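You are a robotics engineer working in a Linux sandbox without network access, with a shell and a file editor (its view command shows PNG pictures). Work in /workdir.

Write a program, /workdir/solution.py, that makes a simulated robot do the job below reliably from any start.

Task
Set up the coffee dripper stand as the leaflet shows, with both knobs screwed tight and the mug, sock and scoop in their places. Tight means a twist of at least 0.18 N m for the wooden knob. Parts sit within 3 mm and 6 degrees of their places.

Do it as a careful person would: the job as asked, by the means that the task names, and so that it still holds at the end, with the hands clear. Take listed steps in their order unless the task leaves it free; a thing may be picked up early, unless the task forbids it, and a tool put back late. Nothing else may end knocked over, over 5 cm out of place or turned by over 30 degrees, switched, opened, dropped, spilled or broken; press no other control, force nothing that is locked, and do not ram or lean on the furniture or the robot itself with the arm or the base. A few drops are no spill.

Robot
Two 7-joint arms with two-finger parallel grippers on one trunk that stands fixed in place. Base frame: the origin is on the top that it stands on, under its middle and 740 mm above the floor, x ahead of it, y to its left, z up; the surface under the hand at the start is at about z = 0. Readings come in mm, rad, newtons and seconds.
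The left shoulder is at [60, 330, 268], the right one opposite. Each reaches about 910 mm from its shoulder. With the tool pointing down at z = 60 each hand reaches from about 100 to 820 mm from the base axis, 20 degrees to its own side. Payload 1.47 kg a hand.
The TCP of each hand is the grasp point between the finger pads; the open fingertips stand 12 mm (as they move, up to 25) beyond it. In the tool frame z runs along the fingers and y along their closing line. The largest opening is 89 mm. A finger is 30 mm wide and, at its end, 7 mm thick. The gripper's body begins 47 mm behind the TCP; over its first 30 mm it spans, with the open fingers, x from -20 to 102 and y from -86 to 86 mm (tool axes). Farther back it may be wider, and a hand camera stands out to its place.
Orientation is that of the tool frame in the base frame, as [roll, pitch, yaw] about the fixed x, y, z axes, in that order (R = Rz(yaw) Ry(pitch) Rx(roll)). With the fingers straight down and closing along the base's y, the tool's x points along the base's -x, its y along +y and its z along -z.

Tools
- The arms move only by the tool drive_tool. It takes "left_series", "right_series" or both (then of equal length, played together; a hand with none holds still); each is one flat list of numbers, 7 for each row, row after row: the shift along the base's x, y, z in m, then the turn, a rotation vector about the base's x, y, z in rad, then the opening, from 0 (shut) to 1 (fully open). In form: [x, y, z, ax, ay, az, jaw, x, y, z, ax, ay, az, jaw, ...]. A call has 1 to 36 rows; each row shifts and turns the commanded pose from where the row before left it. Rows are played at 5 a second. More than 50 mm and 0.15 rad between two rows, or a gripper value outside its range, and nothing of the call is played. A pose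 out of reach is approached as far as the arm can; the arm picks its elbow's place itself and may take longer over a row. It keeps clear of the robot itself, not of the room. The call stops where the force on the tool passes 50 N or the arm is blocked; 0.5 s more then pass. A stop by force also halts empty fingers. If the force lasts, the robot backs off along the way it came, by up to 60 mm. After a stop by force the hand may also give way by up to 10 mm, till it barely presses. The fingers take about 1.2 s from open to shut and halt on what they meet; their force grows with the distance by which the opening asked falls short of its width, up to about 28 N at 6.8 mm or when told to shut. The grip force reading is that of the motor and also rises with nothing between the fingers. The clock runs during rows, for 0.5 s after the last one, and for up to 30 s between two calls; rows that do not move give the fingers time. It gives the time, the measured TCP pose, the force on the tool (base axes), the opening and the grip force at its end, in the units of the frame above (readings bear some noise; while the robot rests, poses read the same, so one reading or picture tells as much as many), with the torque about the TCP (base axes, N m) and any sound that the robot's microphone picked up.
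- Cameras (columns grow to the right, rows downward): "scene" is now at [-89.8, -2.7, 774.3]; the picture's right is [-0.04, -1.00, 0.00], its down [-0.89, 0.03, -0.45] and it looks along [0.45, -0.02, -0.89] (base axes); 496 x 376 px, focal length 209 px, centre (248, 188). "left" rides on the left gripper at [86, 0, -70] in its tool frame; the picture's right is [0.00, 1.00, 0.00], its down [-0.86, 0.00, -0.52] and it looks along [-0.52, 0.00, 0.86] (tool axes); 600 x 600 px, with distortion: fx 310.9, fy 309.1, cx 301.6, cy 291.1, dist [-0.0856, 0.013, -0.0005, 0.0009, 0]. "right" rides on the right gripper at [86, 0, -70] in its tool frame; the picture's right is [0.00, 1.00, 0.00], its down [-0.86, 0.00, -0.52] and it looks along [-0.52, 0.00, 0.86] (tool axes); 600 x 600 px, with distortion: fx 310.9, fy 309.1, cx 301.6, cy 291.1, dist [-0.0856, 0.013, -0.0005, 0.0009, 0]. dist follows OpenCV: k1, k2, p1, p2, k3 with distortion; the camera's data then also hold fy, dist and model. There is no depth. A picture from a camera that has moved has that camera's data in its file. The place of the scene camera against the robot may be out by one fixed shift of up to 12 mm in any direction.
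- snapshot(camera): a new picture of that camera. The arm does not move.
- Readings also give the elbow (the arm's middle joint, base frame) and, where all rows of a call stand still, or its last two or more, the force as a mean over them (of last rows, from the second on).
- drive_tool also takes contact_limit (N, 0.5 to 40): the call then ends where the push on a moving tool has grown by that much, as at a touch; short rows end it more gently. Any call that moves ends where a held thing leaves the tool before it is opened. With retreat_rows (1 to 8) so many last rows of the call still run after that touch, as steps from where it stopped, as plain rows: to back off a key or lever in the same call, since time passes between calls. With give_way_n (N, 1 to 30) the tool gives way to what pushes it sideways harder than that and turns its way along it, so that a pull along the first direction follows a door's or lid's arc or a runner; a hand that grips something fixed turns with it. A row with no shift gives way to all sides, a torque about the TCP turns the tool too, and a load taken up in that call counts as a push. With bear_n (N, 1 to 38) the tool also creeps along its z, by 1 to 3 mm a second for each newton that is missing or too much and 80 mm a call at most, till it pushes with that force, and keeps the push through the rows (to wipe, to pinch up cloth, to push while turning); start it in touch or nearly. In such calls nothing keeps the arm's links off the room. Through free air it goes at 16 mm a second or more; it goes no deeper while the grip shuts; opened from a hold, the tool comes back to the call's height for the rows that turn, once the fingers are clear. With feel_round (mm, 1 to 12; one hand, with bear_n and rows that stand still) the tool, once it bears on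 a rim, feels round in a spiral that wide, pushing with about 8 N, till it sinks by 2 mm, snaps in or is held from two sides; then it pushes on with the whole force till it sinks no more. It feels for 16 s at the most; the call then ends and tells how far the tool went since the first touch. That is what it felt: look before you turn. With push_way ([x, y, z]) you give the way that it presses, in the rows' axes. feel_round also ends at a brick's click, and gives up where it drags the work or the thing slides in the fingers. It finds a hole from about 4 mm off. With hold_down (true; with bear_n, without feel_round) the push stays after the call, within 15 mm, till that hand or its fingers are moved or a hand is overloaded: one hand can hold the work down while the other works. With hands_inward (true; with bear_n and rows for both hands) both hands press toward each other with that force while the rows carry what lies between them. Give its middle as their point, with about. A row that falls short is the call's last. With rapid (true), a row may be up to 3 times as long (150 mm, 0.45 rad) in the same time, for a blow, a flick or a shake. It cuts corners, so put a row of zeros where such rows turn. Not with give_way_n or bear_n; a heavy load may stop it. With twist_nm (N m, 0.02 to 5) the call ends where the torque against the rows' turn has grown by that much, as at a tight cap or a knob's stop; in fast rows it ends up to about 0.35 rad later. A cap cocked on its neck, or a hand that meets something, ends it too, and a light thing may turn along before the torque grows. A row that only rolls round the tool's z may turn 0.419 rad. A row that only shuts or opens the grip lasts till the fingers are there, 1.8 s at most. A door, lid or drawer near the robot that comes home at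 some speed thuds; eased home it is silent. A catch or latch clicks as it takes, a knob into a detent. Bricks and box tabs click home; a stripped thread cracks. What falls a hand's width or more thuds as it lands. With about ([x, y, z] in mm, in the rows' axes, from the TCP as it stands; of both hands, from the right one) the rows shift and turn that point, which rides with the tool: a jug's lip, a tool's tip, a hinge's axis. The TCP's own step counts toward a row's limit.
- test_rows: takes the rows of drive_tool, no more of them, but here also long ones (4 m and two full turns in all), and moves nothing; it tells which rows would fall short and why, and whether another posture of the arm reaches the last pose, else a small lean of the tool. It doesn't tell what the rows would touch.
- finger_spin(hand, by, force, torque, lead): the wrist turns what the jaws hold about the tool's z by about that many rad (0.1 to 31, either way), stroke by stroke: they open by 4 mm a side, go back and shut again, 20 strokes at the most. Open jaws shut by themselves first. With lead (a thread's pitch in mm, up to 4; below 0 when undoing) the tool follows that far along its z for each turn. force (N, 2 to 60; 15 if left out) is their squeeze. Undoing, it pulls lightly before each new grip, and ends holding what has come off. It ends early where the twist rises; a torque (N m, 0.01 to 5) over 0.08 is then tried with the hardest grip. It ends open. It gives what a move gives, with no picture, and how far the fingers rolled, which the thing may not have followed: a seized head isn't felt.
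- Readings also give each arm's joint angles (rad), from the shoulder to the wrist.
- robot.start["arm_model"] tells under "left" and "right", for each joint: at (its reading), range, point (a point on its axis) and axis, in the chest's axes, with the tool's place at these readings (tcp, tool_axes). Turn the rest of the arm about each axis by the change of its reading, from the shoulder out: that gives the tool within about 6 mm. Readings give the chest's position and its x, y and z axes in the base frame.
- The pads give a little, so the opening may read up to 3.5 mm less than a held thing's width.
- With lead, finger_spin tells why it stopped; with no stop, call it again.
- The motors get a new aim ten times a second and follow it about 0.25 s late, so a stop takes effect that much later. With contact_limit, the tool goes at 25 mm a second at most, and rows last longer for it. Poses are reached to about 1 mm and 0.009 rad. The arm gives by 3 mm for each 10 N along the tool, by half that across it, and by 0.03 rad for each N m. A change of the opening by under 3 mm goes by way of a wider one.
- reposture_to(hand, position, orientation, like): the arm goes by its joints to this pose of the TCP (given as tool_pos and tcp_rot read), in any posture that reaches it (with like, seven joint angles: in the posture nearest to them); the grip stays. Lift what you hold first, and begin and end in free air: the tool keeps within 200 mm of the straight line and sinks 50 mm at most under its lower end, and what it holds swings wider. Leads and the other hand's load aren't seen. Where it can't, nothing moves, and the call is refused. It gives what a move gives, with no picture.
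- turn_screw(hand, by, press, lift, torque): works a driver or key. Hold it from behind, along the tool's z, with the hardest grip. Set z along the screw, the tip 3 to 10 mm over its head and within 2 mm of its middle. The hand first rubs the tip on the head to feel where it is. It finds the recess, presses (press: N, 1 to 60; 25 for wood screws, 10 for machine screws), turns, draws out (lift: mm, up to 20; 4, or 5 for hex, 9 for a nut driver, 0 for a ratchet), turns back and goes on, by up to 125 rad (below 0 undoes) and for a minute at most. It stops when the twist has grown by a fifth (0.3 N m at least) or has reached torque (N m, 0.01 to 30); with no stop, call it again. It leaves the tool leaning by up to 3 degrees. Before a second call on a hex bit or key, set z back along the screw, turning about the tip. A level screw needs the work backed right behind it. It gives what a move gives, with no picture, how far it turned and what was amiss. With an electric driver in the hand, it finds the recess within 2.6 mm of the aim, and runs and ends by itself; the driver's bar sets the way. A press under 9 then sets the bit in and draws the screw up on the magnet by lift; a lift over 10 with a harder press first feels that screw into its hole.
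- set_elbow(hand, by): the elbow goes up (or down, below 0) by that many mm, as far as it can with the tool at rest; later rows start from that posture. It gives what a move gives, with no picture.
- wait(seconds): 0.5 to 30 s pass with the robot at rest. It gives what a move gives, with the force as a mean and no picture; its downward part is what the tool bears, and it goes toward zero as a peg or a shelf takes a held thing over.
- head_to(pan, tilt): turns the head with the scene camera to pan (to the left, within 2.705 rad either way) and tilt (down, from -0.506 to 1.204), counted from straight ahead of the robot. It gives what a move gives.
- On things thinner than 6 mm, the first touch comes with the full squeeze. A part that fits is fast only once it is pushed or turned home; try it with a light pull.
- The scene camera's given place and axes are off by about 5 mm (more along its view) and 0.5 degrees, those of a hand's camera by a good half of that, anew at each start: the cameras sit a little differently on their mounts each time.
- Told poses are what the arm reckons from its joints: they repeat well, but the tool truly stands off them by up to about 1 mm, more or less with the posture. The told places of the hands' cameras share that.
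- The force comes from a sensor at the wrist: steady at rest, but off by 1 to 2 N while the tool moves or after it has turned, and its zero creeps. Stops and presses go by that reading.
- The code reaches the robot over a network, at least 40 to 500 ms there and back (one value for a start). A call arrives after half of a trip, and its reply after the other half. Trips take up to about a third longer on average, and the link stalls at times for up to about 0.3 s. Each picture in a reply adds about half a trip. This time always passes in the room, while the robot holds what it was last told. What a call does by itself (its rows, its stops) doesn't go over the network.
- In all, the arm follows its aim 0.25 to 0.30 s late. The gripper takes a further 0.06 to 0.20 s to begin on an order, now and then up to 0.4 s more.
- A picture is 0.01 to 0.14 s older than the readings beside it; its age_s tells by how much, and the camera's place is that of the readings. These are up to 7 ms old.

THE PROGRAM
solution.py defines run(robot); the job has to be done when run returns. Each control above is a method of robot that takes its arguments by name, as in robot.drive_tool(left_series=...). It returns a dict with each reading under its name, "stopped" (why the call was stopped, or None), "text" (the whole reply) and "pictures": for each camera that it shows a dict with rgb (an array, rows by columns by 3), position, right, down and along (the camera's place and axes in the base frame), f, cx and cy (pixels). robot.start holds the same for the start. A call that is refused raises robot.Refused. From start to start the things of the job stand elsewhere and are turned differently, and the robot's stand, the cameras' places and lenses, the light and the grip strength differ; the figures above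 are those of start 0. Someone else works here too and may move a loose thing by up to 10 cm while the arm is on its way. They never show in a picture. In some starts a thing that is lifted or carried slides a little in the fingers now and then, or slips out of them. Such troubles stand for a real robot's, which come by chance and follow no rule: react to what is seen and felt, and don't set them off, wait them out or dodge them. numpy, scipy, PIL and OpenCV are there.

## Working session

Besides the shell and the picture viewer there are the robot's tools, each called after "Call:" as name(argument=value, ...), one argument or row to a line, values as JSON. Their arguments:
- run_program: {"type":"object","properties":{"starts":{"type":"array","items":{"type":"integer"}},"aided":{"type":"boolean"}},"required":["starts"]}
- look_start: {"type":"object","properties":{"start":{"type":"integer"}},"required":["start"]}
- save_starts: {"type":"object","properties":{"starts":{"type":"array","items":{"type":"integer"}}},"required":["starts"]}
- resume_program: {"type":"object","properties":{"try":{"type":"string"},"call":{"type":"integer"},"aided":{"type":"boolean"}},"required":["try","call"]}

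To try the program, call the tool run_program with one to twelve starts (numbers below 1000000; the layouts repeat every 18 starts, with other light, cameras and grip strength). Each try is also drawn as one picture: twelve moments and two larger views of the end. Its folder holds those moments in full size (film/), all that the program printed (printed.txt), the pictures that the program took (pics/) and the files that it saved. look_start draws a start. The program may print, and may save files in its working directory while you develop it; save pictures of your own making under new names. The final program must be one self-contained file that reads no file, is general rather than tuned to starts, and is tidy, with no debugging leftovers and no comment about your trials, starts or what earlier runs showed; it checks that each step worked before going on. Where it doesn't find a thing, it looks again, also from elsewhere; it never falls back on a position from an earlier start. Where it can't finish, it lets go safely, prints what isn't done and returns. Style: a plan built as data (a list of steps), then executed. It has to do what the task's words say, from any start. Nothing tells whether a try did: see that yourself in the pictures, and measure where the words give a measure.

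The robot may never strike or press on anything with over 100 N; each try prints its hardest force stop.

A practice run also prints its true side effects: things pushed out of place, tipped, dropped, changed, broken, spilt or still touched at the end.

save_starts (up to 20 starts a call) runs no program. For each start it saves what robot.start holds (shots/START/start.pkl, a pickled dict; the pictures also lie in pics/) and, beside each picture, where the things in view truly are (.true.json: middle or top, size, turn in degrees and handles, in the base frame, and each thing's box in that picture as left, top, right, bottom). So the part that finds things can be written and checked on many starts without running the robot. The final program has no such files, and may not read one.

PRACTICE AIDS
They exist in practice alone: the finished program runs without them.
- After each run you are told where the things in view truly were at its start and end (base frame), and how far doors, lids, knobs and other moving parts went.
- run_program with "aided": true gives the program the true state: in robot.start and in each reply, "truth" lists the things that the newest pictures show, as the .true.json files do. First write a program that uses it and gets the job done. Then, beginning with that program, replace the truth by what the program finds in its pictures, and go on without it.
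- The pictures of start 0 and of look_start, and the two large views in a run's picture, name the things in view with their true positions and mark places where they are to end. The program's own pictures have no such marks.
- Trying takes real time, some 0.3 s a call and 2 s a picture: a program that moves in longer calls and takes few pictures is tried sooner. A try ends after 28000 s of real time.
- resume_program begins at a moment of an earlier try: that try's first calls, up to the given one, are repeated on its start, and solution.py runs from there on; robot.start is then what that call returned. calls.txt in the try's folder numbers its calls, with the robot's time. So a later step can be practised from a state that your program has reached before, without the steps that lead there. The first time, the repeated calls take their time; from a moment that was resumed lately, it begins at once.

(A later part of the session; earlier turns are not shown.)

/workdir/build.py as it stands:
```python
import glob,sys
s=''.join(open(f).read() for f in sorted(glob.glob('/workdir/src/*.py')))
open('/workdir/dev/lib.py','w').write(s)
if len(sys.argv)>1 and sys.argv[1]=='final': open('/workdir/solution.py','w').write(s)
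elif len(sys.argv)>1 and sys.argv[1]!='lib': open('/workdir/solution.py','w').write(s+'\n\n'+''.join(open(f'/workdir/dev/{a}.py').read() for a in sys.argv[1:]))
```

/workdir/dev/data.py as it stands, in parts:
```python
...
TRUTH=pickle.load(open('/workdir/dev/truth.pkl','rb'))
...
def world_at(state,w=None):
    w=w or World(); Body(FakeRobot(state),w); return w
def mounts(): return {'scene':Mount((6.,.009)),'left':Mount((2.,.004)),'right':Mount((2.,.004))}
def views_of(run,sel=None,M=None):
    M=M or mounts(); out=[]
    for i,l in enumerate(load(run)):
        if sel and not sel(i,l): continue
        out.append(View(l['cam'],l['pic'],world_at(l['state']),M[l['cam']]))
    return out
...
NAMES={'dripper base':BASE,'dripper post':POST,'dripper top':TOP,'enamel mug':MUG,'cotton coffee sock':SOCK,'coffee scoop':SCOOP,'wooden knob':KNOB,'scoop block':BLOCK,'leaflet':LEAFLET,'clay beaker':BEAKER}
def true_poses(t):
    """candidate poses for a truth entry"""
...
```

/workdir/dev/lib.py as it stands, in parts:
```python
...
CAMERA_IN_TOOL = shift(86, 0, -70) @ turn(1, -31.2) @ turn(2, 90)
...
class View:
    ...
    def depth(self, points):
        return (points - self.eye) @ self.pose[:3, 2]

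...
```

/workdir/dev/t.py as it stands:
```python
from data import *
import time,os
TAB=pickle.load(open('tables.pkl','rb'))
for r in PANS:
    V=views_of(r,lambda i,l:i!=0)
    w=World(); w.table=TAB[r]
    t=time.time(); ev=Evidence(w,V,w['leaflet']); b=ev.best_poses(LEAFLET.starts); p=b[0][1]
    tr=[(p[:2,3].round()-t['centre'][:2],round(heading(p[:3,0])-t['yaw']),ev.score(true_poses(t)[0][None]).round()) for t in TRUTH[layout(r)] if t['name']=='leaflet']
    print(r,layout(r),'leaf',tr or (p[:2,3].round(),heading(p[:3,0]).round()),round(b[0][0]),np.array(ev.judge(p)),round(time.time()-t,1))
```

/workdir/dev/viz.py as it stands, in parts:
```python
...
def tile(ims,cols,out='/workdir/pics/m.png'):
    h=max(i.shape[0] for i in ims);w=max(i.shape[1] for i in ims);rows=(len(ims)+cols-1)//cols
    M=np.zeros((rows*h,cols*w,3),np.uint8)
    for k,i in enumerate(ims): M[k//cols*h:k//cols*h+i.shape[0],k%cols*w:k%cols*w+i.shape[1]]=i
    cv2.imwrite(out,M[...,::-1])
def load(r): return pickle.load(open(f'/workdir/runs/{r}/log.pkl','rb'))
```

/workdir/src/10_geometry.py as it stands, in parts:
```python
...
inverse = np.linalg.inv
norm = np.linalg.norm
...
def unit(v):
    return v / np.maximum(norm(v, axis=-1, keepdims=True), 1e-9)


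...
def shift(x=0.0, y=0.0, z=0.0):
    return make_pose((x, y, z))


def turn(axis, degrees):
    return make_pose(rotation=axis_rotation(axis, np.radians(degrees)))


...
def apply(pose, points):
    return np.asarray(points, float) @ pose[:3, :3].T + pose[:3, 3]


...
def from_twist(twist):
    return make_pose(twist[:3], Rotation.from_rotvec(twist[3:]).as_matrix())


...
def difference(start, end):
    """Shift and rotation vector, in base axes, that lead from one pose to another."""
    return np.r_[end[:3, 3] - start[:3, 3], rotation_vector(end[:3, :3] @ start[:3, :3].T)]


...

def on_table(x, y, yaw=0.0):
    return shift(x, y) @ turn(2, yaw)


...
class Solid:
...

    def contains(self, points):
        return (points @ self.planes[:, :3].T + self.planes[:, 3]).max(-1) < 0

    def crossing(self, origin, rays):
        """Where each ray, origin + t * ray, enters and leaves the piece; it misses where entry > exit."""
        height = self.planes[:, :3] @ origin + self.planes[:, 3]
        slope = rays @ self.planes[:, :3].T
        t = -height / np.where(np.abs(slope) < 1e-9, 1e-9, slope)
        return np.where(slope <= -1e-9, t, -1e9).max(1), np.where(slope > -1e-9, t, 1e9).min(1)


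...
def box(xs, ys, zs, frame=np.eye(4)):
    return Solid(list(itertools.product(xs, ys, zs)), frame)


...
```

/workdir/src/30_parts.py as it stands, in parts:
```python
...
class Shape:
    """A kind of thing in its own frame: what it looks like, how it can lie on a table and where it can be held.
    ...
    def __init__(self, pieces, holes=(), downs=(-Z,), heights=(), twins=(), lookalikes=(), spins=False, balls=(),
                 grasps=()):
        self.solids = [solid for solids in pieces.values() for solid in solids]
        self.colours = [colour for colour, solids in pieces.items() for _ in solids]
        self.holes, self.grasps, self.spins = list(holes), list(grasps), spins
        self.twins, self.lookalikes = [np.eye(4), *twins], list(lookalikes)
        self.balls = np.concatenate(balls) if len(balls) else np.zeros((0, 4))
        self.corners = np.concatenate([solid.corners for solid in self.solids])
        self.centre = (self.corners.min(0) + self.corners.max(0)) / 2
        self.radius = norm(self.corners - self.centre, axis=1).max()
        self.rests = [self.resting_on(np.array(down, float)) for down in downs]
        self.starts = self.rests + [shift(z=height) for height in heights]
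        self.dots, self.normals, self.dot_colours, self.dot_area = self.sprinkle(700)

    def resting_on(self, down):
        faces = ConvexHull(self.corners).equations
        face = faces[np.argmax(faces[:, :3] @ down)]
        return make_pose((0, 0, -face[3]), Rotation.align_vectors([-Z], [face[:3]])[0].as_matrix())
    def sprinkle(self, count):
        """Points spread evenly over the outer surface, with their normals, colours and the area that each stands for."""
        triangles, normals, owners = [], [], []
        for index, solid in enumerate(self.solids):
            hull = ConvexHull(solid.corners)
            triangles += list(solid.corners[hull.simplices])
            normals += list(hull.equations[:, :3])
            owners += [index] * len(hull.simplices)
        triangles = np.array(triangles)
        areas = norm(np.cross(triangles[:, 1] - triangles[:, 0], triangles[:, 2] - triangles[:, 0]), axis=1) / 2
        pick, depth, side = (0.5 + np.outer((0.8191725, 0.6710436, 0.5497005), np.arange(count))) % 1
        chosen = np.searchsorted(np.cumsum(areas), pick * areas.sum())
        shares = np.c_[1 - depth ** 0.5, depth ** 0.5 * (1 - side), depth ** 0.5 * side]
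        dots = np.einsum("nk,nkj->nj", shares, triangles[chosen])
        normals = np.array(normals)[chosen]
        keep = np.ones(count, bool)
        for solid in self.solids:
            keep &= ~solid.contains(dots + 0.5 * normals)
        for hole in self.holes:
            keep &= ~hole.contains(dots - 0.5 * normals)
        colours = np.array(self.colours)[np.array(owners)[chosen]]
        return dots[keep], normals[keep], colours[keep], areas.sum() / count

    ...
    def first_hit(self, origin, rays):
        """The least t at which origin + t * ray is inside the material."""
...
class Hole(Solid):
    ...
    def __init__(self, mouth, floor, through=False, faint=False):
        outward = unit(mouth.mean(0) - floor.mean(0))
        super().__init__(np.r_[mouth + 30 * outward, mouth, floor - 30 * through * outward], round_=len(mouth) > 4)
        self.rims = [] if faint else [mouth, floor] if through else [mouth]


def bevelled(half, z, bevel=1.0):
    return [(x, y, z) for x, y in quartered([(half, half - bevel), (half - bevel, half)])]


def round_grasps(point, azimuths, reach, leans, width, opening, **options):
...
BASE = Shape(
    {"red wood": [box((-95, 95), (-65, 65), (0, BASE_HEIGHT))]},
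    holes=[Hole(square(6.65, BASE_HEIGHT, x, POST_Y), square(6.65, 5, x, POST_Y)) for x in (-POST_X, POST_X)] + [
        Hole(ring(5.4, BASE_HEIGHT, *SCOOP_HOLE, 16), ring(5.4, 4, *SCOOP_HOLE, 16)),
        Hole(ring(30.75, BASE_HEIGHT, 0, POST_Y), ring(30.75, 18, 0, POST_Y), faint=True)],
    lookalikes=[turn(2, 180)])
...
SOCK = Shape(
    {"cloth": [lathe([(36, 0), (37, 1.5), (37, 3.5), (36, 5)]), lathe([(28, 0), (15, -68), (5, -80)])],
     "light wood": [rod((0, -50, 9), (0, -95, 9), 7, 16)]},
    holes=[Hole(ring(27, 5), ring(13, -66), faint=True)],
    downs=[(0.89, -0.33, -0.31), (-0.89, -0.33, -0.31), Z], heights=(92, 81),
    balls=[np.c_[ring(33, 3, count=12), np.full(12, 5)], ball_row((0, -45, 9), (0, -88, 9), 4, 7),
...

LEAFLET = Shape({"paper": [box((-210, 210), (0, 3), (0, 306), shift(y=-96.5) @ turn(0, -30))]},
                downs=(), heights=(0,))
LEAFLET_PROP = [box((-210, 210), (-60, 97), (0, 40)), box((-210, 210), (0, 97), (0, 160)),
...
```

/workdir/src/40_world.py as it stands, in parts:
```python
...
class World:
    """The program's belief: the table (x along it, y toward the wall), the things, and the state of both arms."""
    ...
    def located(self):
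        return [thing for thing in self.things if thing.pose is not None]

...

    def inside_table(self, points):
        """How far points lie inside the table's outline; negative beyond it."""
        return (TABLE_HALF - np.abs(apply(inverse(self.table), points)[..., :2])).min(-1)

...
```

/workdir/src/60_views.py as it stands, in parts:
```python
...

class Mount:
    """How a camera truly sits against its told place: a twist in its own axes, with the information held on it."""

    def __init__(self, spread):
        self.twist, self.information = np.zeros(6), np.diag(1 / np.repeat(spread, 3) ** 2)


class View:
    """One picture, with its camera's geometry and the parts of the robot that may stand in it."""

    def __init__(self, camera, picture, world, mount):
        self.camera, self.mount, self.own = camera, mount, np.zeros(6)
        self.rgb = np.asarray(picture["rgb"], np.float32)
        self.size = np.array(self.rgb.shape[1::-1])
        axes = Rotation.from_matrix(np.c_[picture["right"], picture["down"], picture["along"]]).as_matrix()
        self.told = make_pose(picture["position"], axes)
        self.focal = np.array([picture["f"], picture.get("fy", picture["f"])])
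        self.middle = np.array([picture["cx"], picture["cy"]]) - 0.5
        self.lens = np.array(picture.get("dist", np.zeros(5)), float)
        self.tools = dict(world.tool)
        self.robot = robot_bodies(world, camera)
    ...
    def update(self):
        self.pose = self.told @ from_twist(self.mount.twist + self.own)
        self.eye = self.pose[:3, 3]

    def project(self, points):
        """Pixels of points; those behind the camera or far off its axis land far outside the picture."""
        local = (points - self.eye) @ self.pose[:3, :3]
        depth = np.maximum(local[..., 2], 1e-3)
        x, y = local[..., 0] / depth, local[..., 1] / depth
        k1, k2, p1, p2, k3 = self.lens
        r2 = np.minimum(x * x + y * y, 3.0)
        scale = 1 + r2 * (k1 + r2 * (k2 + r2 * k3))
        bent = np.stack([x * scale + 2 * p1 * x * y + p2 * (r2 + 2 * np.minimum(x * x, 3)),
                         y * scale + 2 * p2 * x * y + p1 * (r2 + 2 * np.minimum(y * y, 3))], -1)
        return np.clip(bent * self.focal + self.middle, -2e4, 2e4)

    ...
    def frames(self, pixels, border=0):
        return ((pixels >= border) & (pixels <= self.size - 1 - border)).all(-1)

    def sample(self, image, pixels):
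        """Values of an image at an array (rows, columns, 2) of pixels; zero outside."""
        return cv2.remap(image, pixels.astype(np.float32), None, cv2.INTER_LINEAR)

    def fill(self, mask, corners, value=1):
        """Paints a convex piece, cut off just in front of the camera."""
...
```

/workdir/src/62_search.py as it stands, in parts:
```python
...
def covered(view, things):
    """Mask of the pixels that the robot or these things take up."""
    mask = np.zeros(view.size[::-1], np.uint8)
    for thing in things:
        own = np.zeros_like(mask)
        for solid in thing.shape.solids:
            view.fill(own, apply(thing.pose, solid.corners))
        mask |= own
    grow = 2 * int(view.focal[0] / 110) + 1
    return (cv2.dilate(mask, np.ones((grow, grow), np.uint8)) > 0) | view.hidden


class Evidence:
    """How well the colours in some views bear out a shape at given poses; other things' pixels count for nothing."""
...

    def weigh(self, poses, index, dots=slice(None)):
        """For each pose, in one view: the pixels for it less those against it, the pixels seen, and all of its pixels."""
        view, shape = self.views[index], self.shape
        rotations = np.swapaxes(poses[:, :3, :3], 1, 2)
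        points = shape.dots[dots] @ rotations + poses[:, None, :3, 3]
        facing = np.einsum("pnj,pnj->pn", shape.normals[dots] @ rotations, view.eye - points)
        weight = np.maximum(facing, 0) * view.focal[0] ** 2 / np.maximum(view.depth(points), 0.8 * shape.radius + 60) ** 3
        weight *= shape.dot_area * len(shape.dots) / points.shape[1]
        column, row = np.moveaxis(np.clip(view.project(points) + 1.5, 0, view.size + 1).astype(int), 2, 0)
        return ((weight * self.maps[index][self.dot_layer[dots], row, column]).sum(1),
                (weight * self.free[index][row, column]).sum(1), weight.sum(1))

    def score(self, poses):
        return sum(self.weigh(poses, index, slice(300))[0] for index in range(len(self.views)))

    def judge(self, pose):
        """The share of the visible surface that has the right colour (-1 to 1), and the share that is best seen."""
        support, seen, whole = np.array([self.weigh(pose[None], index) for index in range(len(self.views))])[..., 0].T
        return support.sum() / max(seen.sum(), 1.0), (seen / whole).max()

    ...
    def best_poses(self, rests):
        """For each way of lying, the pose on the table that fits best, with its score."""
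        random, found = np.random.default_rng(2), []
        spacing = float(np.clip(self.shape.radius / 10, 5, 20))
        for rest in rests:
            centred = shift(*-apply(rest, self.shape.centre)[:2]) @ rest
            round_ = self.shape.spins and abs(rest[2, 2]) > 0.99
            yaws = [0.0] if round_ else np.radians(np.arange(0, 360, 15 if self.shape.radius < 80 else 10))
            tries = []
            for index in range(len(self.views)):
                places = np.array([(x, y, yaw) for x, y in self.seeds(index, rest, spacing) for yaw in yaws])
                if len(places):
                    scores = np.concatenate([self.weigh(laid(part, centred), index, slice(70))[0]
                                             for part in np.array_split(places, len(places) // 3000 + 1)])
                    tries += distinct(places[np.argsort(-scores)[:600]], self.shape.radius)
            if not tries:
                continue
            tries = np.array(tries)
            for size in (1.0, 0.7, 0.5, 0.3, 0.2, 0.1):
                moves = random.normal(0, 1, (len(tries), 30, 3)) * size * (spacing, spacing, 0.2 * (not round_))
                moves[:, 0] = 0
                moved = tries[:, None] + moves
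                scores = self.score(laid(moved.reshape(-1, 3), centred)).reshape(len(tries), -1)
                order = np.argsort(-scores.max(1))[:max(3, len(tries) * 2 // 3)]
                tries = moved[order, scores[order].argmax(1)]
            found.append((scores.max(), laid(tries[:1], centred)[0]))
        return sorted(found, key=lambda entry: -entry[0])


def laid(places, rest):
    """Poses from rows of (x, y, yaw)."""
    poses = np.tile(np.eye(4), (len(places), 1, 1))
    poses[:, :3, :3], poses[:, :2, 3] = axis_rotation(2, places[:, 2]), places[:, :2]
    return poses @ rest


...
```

```bash
cd /workdir; python3 - <<'E'
f='src/30_parts.py'; s=open(f).read()
s=s.replace('''LEAFLET = Shape({"paper": [box((-210, 210), (0, 3), (0, 306), shift(y=-96.5) @ turn(0, -30))]},
                downs=(), heights=(0,))''','''SHEET, SHEET_HALF = shift(y=-96.5) @ turn(0, -30) @ shift(z=153), np.array([210.0, 153.0])
LEAFLET = Shape({"paper": [box((-210, 210), (0, 3), (-153, 153), SHEET)]}, downs=(), heights=(0,))''')
s=s.replace('''        pick, depth, side = (0.5 + np.outer((0.8191725, 0.6710436, 0.5497005), np.arange(count))) % 1
''','''        pick, depth, side = evenly_spread(count).T
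''')
open(f,'w').write(s)
f='src/10_geometry.py'; s=open(f).read()
s=s.replace('''def on_table(''','''def evenly_spread(count):
    """Points in the unit cube, in an order that keeps any first few of them evenly spread."""
    return (0.5 + np.outer(np.arange(count), (0.8191725, 0.6710436, 0.5497005))) % 1


def on_table(''')
open(f,'w').write(s)
f='src/62_search.py'; s=open(f).read()
s=s.replace("def weigh(self, poses, index, dots=slice(None)):","def weigh(self, poses, index, count=None):")
s=s.replace("        view, shape = self.views[index], self.shape\n        rotations","        view, shape, dots = self.views[index], self.shape, slice(count)\n        rotations")
s=s.replace("np.maximum(view.depth(points), 0.8 * shape.radius + 60) ** 3","np.maximum(view.depth(points), 100) ** 3")
s=s.replace("self.weigh(poses, index, slice(300))","self.weigh(poses, index, 400)").replace("index, slice(70))","index, 70)")
s=s.replace('''def laid(places''','''class SheetEvidence(Evidence):
    """The leaflet is large, flat and often close to a camera, so its pixels are counted along their rays."""

    def weigh(self, poses, index, count=None):
        view, sheets = self.views[index], poses @ SHEET
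        pixels = evenly_spread(6 * (count or 600))[:, :2] * (view.size - 1)
        column, row = (pixels + 1.5).astype(int).T
        eye = np.einsum("pj,pjk->pk", view.eye - sheets[:, :3, 3], sheets[:, :3, :3])[:, None]
        rays = view.rays(pixels) @ sheets[:, :3, :3]
        t = -eye[..., 1:2] / np.where(np.abs(rays[..., 1:2]) < 1e-6, 1e-6, rays[..., 1:2])
        weight = ((np.abs(eye + t * rays)[..., ::2] < SHEET_HALF) & (t > 0)).all(-1) * view.size.prod() / len(pixels)
        return weight @ self.maps[index][0, row, column], weight @ self.free[index][row, column], weight.sum(1)


def laid(places''')
s=s.replace("(seen / whole).max()","(seen / np.maximum(whole, 1.0)).max()")
open(f,'w').write(s)
E
python3 build.py; cd dev; sed -i 's/ev=Evidence/ev=SheetEvidence/' t.py; python3 t.py
```

```text
009_start36 0 leaf [(array([-3.,  4.]), 0, array([14190.]))] 15044 [0.52 1.  ] 5.8
009_start37 1 leaf [(array([2., 1.]), -2, array([33567.]))] 34501 [0.76 1.  ] 6.9
009_start38 2 leaf [(array([10., 14.]), 1, array([19836.]))] 20884 [0.75 1.  ] 6.1
009_start39 3 leaf [(array([1., 0.]), 0, array([34766.]))] 34817 [0.81 1.  ] 5.2
009_start40 4 leaf [(array([ 5., -2.]), 0, array([42671.]))] 44145 [0.79 1.  ] 6.2
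009_start41 5 leaf [(array([14.,  8.]), 0, array([82273.]))] 84676 [0.75 1.  ] 5.2
009_start42 6 leaf [(array([ 1., 11.]), 0, array([8660.]))] 10423 [0.53 1.  ] 5.1
009_start43 7 leaf [(array([0., 0.]), 0, array([60157.]))] 60535 [0.79 1.  ] 8.2
009_start44 8 leaf [(array([15., 21.]), 1, array([23283.]))] 24472 [0.8 1. ] 5.9
009_start45 9 leaf [(array([7., 6.]), 0, array([29066.]))] 30947 [0.85 1.  ] 6.9
009_start46 10 leaf [(array([-4., -4.]), -1, array([37075.]))] 37447 [0.68 1.  ] 7.3
009_start47 11 leaf [(array([-9.,  9.]), 2, array([15959.]))] 17092 [0.57 1.  ] 6.1
010_start48 12 leaf (array([-133.,  404.]), np.float64(84.0)) 19228 [0.9 1. ] 6.8
010_start49 13 leaf [(array([-1.,  3.]), 0, array([38584.]))] 39544 [0.75 1.  ] 7.6
010_start50 14 leaf (array([-339.,  182.]), np.float64(146.0)) 26642 [0.91 1.  ] 5.8
010_start51 15 leaf (array([-252.,   10.]), np.float64(136.0)) 35306 [0.73 0.97] 6.7
010_start52 16 leaf [(array([-3.,  7.]), 0, array([30296.]))] 32499 [0.7 1. ] 6.3
010_start53 17 leaf [(array([-2.,  3.]), 0, array([48238.]))] 49364 [0.81 1.  ] 6.6
010_start68 14 leaf (array([-338.,  176.]), np.float64(147.0)) 21057 [0.86 1.  ] 6.3
010_start69 15 leaf (array([-243.,    8.]), np.float64(138.0)) 30173 [0.62 0.96] 5.9
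```

```bash
cd /workdir; python3 - <<'E'
f='src/10_geometry.py'; s=open(f).read()
s=s.replace('''    def contains(self, points):''','''    def edges(self):
        """Each edge as its two ends, the planes of its two faces and a direction that leads away from the piece."""
        hull = ConvexHull(self.corners)
        return [(np.delete(self.corners[hull.simplices[face]], corner, 0), hull.equations[[face, other]],
                 hull.equations[[face, other], :3].sum(0))
                for (face, corner), other in np.ndenumerate(hull.neighbors)
                if face < other and hull.equations[face, :3] @ hull.equations[other, :3] < 0.9999]

    def contains(self, points):''')
open(f,'w').write(s)
f='src/30_parts.py'; s=open(f).read()
s=s.replace('''        self.dots, self.normals, self.dot_colours, self.dot_area = self.sprinkle(700)
''','''        self.dots, self.normals, self.dot_colours, self.dot_area = self.sprinkle(700)
        edges = [(*edge, colour, isinstance(piece, Hole)) for piece, colour in itertools.zip_longest(
            self.solids + self.holes, self.colours, fillvalue=self.colours[0]) for edge in piece.edges()]
        self.edge_ends, self.edge_faces, self.edge_away, self.edge_colours, self.edge_is_rim = map(np.array, zip(*edges))
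''')
s=s.replace('''        self.rims = [] if faint else [mouth, floor] if through else [mouth]
''','''        self.rims = [] if faint else [mouth, floor] if through else [mouth]

    def edges(self):
        always_shown = np.array([[0, 0, 0, 1.0], [0, 0, 0, -1.0]])
        return [(np.array([start, end]), always_shown, rim.mean(0) - (start + end) / 2)
                for rim in self.rims for start, end in zip(rim, np.roll(rim, 1, 0))]
''')
open(f,'w').write(s)
f='src/60_views.py'; s=open(f).read()
s=s.replace('''class Mount:
    """How a camera truly sits against its told place: a twist in its own axes, with the information held on it."""

    def __init__(self, spread):
        self.twist, self.information = np.zeros(6), np.diag(1 / np.repeat(spread, 3) ** 2)


class View:
    """One picture, with its camera's geometry and the parts of the robot that may stand in it."""
''','''class View:
    """One picture, with its camera's geometry and the parts of the robot that may stand in it.

    The camera stands off its told place by two twists: `mount`, shared by all its pictures, and this picture's `own`.
    """
''')
s=s.replace("from_twist(self.mount.twist + self.own)","from_twist(self.mount + self.own)")
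s=s.replace('''    def project(self, points):''','''    def pose_of(self, thing):
        """Where a thing was when the picture was taken."""
        return self.tools[thing.holder] @ thing.in_tool if thing.holder else thing.pose

    def project(self, points):''')
open(f,'w').write(s)
f='src/62_search.py'; s=open(f).read()
s=s.replace('''        own = np.zeros_like(mask)
        for solid in thing.shape.solids:
            view.fill(own, apply(thing.pose, solid.corners))
        mask |= own
''','''        for solid in thing.shape.solids:
            view.fill(mask, apply(view.pose_of(thing), solid.corners))
''')
open(f,'w').write(s)
f='src/40_world.py'; s=open(f).read()
s=s.replace('''    def inside_table(''','''    def put(self, thing, pose):
        """Records a thing's pose; what sits on the base follows the base."""
        thing.pose = pose
        if thing.holder:
            thing.in_tool = inverse(self.tool[thing.holder]) @ pose
        elif thing.seat is not None:
            thing.seat = inverse(self["base"].pose) @ pose
        elif thing.shape is BASE:
            for part in self.things:
                if part.seat is not None:
                    part.pose = pose @ part.seat

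    def inside_table(''')
open(f,'w').write(s)
f='dev/data.py'; s=open(f).read()
s=s.replace("{'scene':Mount((6.,.009)),'left':Mount((2.,.004)),'right':Mount((2.,.004))}","{c:np.zeros(6) for c in ('scene','left','right')}")
open(f,'w').write(s)
E
cat > src/64_fit.py <<'E'


# ------------------------------------------------------------------------------------------- measuring by the edges

def spread(sideways, upward, tilt, yaw):
    """How far a pose may be off, in mm and degrees, as six standard deviations in base axes."""
    return np.array([sideways, sideways, upward, *np.radians((tilt, tilt, yaw))])


LYING_FLAT, LYING_LOOSELY = spread(20, 0.2, 0.1, 20), spread(20, 3, 6, 20)
HELD, SEATED, STANDING_FAST = spread(4, 4, 5, 5), spread(3, 3, 3, 8), spread(1.5, 0.4, 0.4, 2)
MOUNT_SPREAD, VIEW_SPREAD = spread(2, 2, 0.25, 0.25), spread(0.6, 0.6, 0.12, 0.12)
WIDE_SEARCH, NARROW_SEARCH = (14, 10, 7, 4, 3, 2.5), (5, 3.5, 2.5, 2.5)


def sight_blocked(world, view, thing, points):
    """Which points near a thing's outline are hidden by something else, or lie against something of its colour."""
    rays = points - view.eye
    distance, blocked = norm(rays, axis=1), np.zeros(len(points), bool)
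    for other in world.located():
        pose = view.pose_of(other)
        near = norm(np.cross(apply(pose, other.shape.centre) - view.eye, rays), axis=1) < other.shape.radius * distance
        if other is not thing and near.any():
            hit = other.shape.first_hit(apply(inverse(pose), view.eye), rays[near] @ pose[:3, :3])
            alike = other.shape.colours[0] == thing.shape.colours[0]
            blocked[near] |= hit < (np.inf if alike else 1 - 4 / distance[near])
    column, row = np.clip(view.project(points).round().astype(int), 0, view.size - 1).T
    behind = np.flatnonzero(view.hidden[row, column] & ~blocked)
    for pose, solid in view.robot if len(behind) else ():
        enter, leave = solid.crossing(apply(inverse(pose), view.eye), rays[behind] @ pose[:3, :3])
        blocked[behind] |= (enter < leave) & (leave > 0) & (enter < 1.01)
    return blocked


def outline(world, view, thing):
    """Points on the edges of a thing that a view shows, in the thing's frame, with their outward steps and colours."""
    shape, pose = thing.shape, view.pose_of(thing)
    eye = apply(inverse(pose), view.eye)
    shown = np.flatnonzero((shape.edge_faces @ np.r_[eye, 1]).prod(1) < 0)
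    starts, ends = np.swapaxes(shape.edge_ends[shown], 0, 1)
    middles = (starts + ends) / 2 - eye
    counts = norm(np.cross(ends - starts, middles), axis=1) / (middles ** 2).sum(1) * view.focal[0] / 2.5
    marks = np.arange(0.5, counts.sum(), max(1.0, counts.sum() / 500))
    which = np.searchsorted(np.cumsum(counts), marks)
    edge, along = shown[which], (ends - starts)[which]
    points = starts[which] + along * ((np.cumsum(counts)[which] - marks) / counts[which])[:, None]
    outward = unit(np.cross(along, points - eye))
    outward *= (np.sign((outward * shape.edge_away[edge]).sum(1)) * norm(points - eye, axis=1) / view.focal[0])[:, None]
    hit = shape.first_hit(eye, points + outward - eye)
    keep = np.where(shape.edge_is_rim[edge], hit > 1 - 1.5 / norm(points - eye, axis=1), np.isinf(hit))
    keep &= view.frames(view.project(apply(pose, points)), 6)
    for side in (2.5, -2.5):
        keep[keep] = ~sight_blocked(world, view, thing, apply(pose, (points + side * outward)[keep]))
    return points[keep], outward[keep], shape.edge_colours[edge][keep]


def edge_offsets(view, pixels, normals, colours, reach):
    """How far outward along each normal the picture shows the edge of that colour, and how clearly (0 to 1)."""
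    offsets = np.arange(-reach - 4, reach + 4.1, 0.5)
    lines = pixels[:, None] + offsets[:, None] * normals[:, None]
    sideways = normals[:, None, ::-1] * (1, -1)
    rgb = sum(view.sample(view.rgb, lines + k * sideways) for k in (-1, 0, 1)) / 3
    like = np.zeros(lines.shape[:2])
    for colour in set(colours):
        like[colours == colour] = view.sample(view.like(colour), lines[colours == colour])
    slope = ndimage.gaussian_filter1d(rgb, 1.5, axis=1, order=1)
    slope = norm(slope - 0.6 * slope.mean(2, keepdims=True), axis=2)
    contrast = slope / (ndimage.uniform_filter1d(rgb.mean(2), 7, axis=1) + 20)
    like = ndimage.uniform_filter1d(like, 4, axis=1)
    middle, before, after = slope[:, 8:-8], slope[:, 7:-9], slope[:, 9:-7]
    clarity = (contrast / (contrast + 0.025))[:, 8:-8] * (0.25 + 0.75 * like[:, 4:-12]) * (1 - 0.4 * like[:, 13:-3])
    clarity *= (middle >= before) & (middle > after)
    best = np.arange(len(pixels)), (clarity * (1 - 0.35 * (offsets[8:-8] / reach) ** 2)).argmax(1)
    bend = np.minimum(before[best] + after[best] - 2 * middle[best], -1e-6)
    return offsets[8:-8][best[1]] + 0.25 * np.clip((before[best] - after[best]) / bend, -1, 1), clarity[best]


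def edge_equations(world, view, thing, reach):
    """Misses in pixels, their clarity, and how they change with a twist of the thing and with one of the camera."""
    local, outward, colours = outline(world, view, thing)
    if len(local) < 5:
        return None
    pose = view.pose_of(thing)
    points = apply(pose, local)
    pixels = view.project(points)
    jacobian = np.stack([view.project(points + 0.1 * axis) - pixels for axis in (X, Y, Z)], 2) * 10
    outward = outward @ pose[:3, :3].T
    along = np.einsum("nij,nj->ni", jacobian, np.cross(outward, points - view.eye))
    normals = unit(along[:, ::-1] * (1, -1))
    normals *= np.sign(np.einsum("ni,nij,nj->n", normals, jacobian, outward))[:, None]
    misses, clarity = edge_offsets(view, pixels, normals, colours, reach)
    gain = np.einsum("ni,nij->nj", normals, jacobian)
    by_thing = np.c_[gain @ pose[:3, :3], np.cross(local - thing.shape.centre, gain @ pose[:3, :3])]
    by_camera = -np.c_[gain @ view.pose[:3, :3], np.cross(points - view.eye, gain) @ view.pose[:3, :3]]
    return misses, clarity, by_thing, by_camera


def fit(world, views, spreads, reaches=WIDE_SEARCH, calibrate=False):
    """Moves things, and a little the cameras, until their outlines lie on the edges in the views.

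    spreads maps each thing to how far its pose may be off. Gives, for each thing, the share of its visible outline
    that lies on an edge and the number of points that were tried.
    """
    cameras = sorted({view.camera for view in views}) if calibrate else []
    slots = {key: np.arange(6) + 6 * index for index, key in enumerate([*spreads, *views, *cameras])}
    state, prior = np.zeros(6 * len(slots)), np.zeros((6 * len(slots),) * 2)
    first_poses = {thing: thing.pose @ shift(*thing.shape.centre) for thing in spreads}
    for thing, deviations in spreads.items():
        whiten = np.kron(np.eye(2), thing.pose[:3, :3]) / deviations[:, None]
        prior[np.ix_(slots[thing], slots[thing])] = whiten.T @ whiten
    for view in views:
        state[slots[view]], prior[slots[view], slots[view]] = view.own, VIEW_SPREAD ** -2
        if calibrate:
            state[slots[view.camera]], prior[slots[view.camera], slots[view.camera]] = view.mount, MOUNT_SPREAD ** -2
    for reach in reaches:
        rows, misses, clarity, owners = [np.zeros((0, len(state)))], [], [], []
        for view, thing in itertools.product(views, spreads):
            found = edge_equations(world, view, thing, reach)
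            if found:
                rows.append(np.zeros((len(found[0]), len(state))))
                rows[-1][:, slots[thing]], rows[-1][:, slots[view]] = found[2:]
                if calibrate:
                    rows[-1][:, slots[view.camera]] = found[3]
                misses, clarity, owners = misses + list(found[0]), clarity + list(found[1]), owners + [thing] * len(found[0])
        rows, misses, clarity, step = np.concatenate(rows), np.array(misses), np.array(clarity), np.zeros(len(state))
        for scale in np.geomspace(reach / 2, max(reach / 6, 0.5), 4):
            weights = np.clip(3 * clarity - 0.3, 0, 1) / (1 + ((misses - rows @ step) / scale) ** 2) ** 1.5 / max(scale, 0.8) ** 2
            step = np.linalg.solve(rows.T * weights @ rows + prior, rows.T @ (weights * misses) - prior @ state)
        state = state + step
        for thing, pose in first_poses.items():
            world.put(thing, pose @ from_twist(state[slots[thing]]) @ shift(*-thing.shape.centre))
        for view in views:
            view.own = state[slots[view]]
            if calibrate:
                view.mount[:] = state[slots[view.camera]]
            view.update()
    on_edge = (np.abs(misses - rows @ step) < 1.2) & (clarity > 0.15)
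    return {thing: (on_edge[own].sum() / max(own.sum(), 1), own.sum())
            for thing in spreads for own in [np.array([owner is thing for owner in owners], bool)]}
E
python3 build.py; cd dev; cat >> data.py <<'E'
def true_world(truth,table=None):
    w=World(); w.table=table
    for t in truth:
        s=NAMES[t['name']]; th=next((x for x in w.things if x.shape is s and x.pose is None),None)
        if th: th.pose=true_poses(t)[0]
    return w
def overlay(w,v,things,size=400,zoom=None,at=None,reach=3):
    pts=[];
    for th in things:
        l,o,c=outline(w,v,th); pts.append(v.project(apply(v.pose_of(th),l)))
    allp=np.concatenate(pts)
    if not len(allp): return np.zeros((size,size,3),np.uint8)
    lo,hi=allp.min(0)-10,allp.max(0)+10; c=(lo+hi)/2 if at is None else v.project(np.array(at,float)); k=zoom or size/max(hi-lo)
    A=np.array([[k,0,size/2-k*c[0]],[0,k,size/2-k*c[1]]])
    g=np.clip(v.rgb*min(3,110/np.median(v.rgb)),0,255).astype(np.uint8)
    im=cv2.warpAffine(g,A,(size,size),flags=cv2.INTER_CUBIC)
    for p in allp: cv2.circle(im,tuple(((A@np.r_[p,1])*16).astype(int)),12,(0,255,0),-1,cv2.LINE_AA,4)
    return im
E
cat > t.py <<'E'
from data import *
import time
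TAB=pickle.load(open('tables.pkl','rb'))
w=true_world(TRUTH[0],TAB['009_start36'])
V=views_of('006_start18',lambda i,l:4<=i<=13)
ims=[]
for name,vs,sp in (('mug',V[0:3],LYING_FLAT),('knob A',V[3:5],LYING_FLAT),('sock',V[5:10],LYING_LOOSELY),('post A',V[:8],LYING_FLAT),('base',V[5:10],LYING_FLAT),('scoop',V[5:10],LYING_LOOSELY)):
    th=w[name]; p0=th.pose.copy(); t=time.time()
    if name=='sock':
        ev=Evidence(w,vs,th); b=ev.best_poses(SOCK.starts); print([round(x[0]) for x in b]); th.pose=b[0][1]
    r=fit(w,vs,{th:sp}); print(name,r[th],difference(p0,th.pose)*[1,1,1,57,57,57],time.time()-t)
    best=sorted(vs,key=lambda v:-len(outline(w,v,th)[0]))[:2]
    ims+=[overlay(w,v,[th]) for v in best]
tile(ims,4)
E
python3 t.py
```

```text
mug (np.float64(0.83984375), np.int64(768)) [-2.35  2.98 -0.47 -0.    0.04 -3.17] 0.3509848117828369
knob A (np.float64(0.41545893719806765), np.int64(207)) [  3.54   2.77  -0.02   0.     0.   -10.69] 0.07138633728027344
[71003, 54187, 47300, 10465, 7433]
sock (np.float64(0.7832436587240584), np.int64(1301)) [0.93 0.04 0.62 0.03 0.35 0.67] 24.97349214553833
post A (np.float64(0.936046511627907), np.int64(516)) [ 1.41  3.42 -0.01 -0.01 -0.04  0.66] 0.40159130096435547
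base (np.float64(0.7091194968553459), np.int64(636)) [-1.07  2.57 -0.17  0.03 -0.08 -0.09] 0.3549022674560547
scoop (np.float64(0.8324873096446701), np.int64(197)) [ 3.49 -1.45 -1.1   0.56  0.43  0.38] 0.10900759696960449
```

View /workdir/pics/m.png

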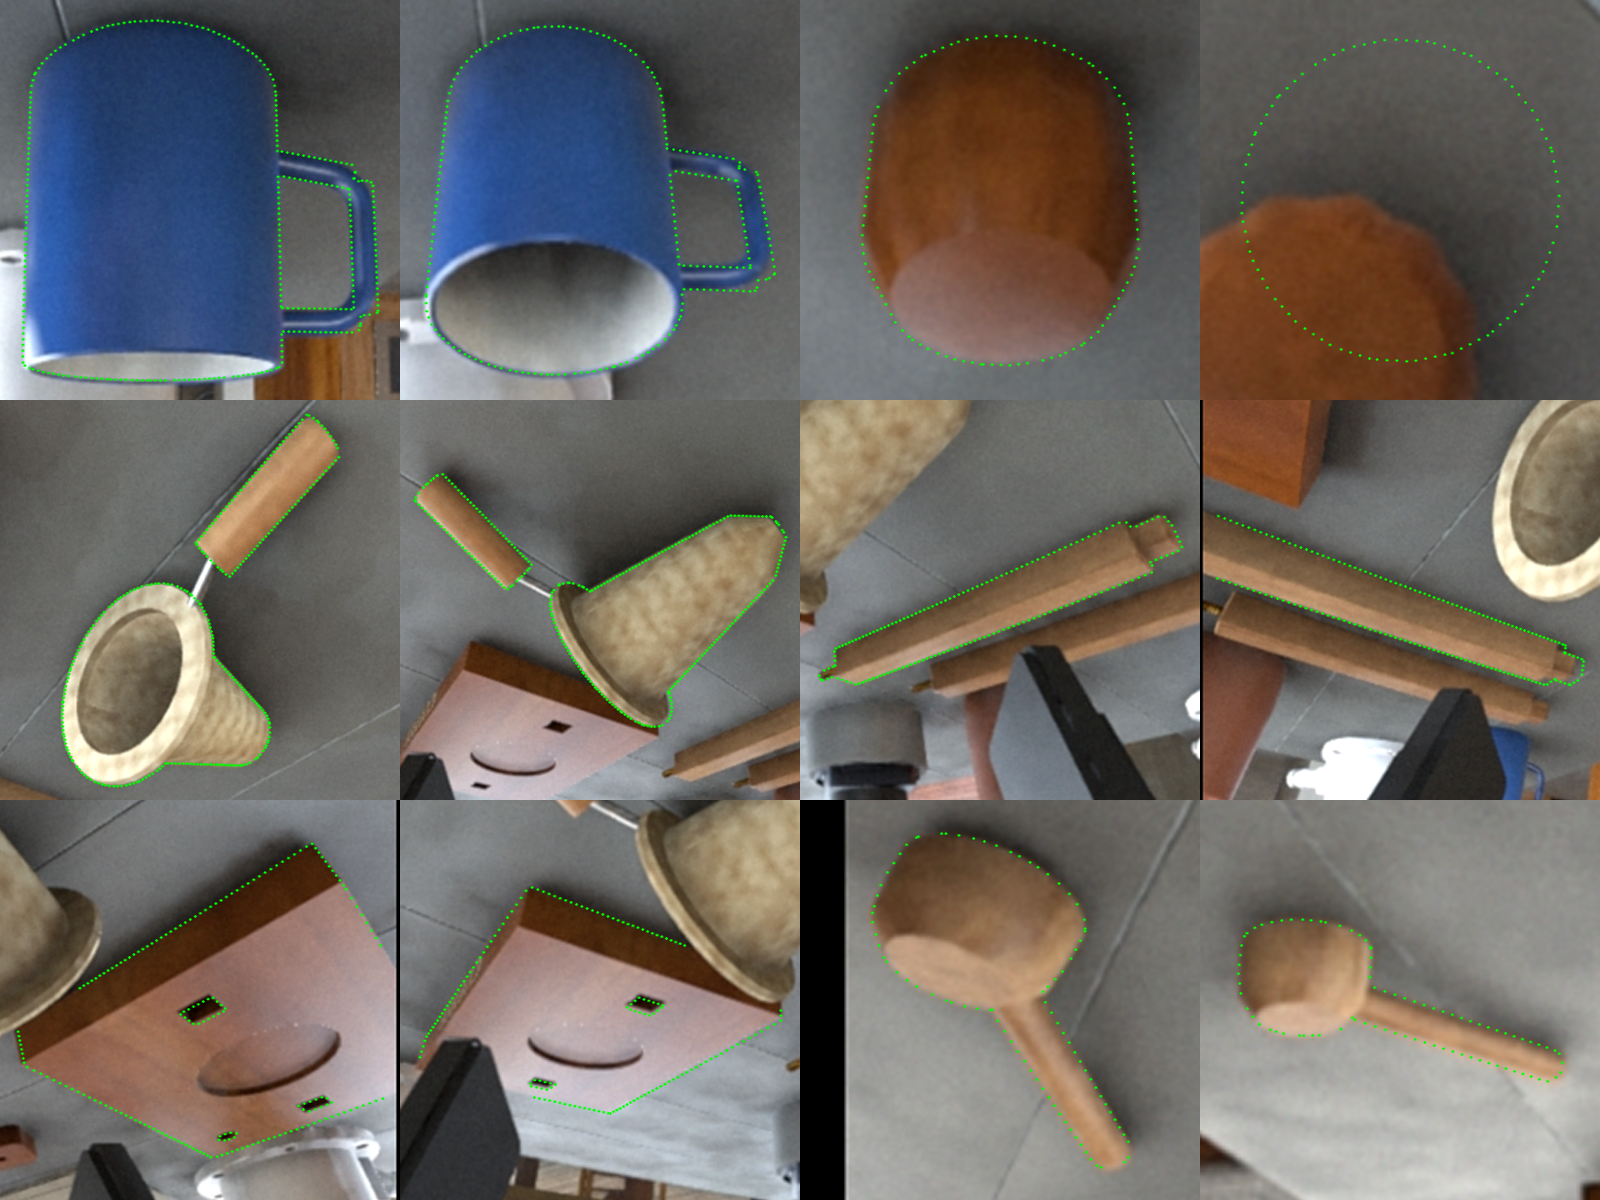

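```bash
cd /workdir; cat runs/006_start18/calls.txt | sed -n 12,24p | cut -c1-260; cat runs/006_start18/printed.txt | tail -25 | cut -c1-250; ls runs/006_start18; cd dev; python3 - <<'E'
from data import *
L=load('006_start18')
for i in (6,7,8,9):
    l=L[i]; w=world_at(l['state']); print(i,l['pic']['position'],(w.tool['right']@CAMERA_IN_TOOL)[:3,3],w.tool['right'][:3,3],l['pic'].get('age_s'),l['state']['stopped'],[t['centre'] for t in l['truth'] or [] if 'knob' in t['name']])
E
```

```text
12 23.5 s reposture_to
13 23.6 s snapshot
14 25.9 s reposture_to
15 27.9 s reposture_to
16 30.3 s reposture_to
17 31.8 s reposture_to
18 31.9 s snapshot
19 34.1 s reposture_to
20 34.1 s snapshot
21 35.6 s reposture_to
22 35.7 s snapshot
23 37.0 s reposture_to
24 38.8 s reposture_to
[ 0.216 -0.003 -0.213  1.574 -0.003  1.569  0.005]
snap 0 arm
[-0.206 -0.003 -0.595  1.576  0.002  1.571  0.   ]
[-0.609  0.    -0.963  1.571  0.002  1.571 -0.002]
snap 1 arm
snap 2 pole
snap 3 pole
[-0.14  -0.002 -0.457  1.573 -0.003  1.567  0.005]
snap 4 mug
snap 5 mug
snap 6 mug
snap 7 knob
snap 8 knob
no ik [557.076 120.282  80.765]
snap 9 sock
snap 10 sock
snap 11 sock
snap 12 sock
snap 13 sock
snap 14 pole
calls.txt
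film
film.png
log.pkl
pics
printed.txt
solution.py
6 [ 303.9 -155.3  162.8] [ 304.64 -155.64  163.25] [ 225.3 -229.9  141.2] 0.139 None []
7 [ 549.9 -105.5   89.7] [ 550.42 -105.23   89.06] [ 440.9 -105.7   71.7] 0.141 None []
8 [ 459.7 -105.7  127.6] [ 460.22 -106.01  127.7 ] [ 402.2 -105.9   33.2] 0.113 None []
9 [379.8  66.9 199.7] [380.49  66.56 200.07] [322.1  66.5 105.8] 0.117 None []
```

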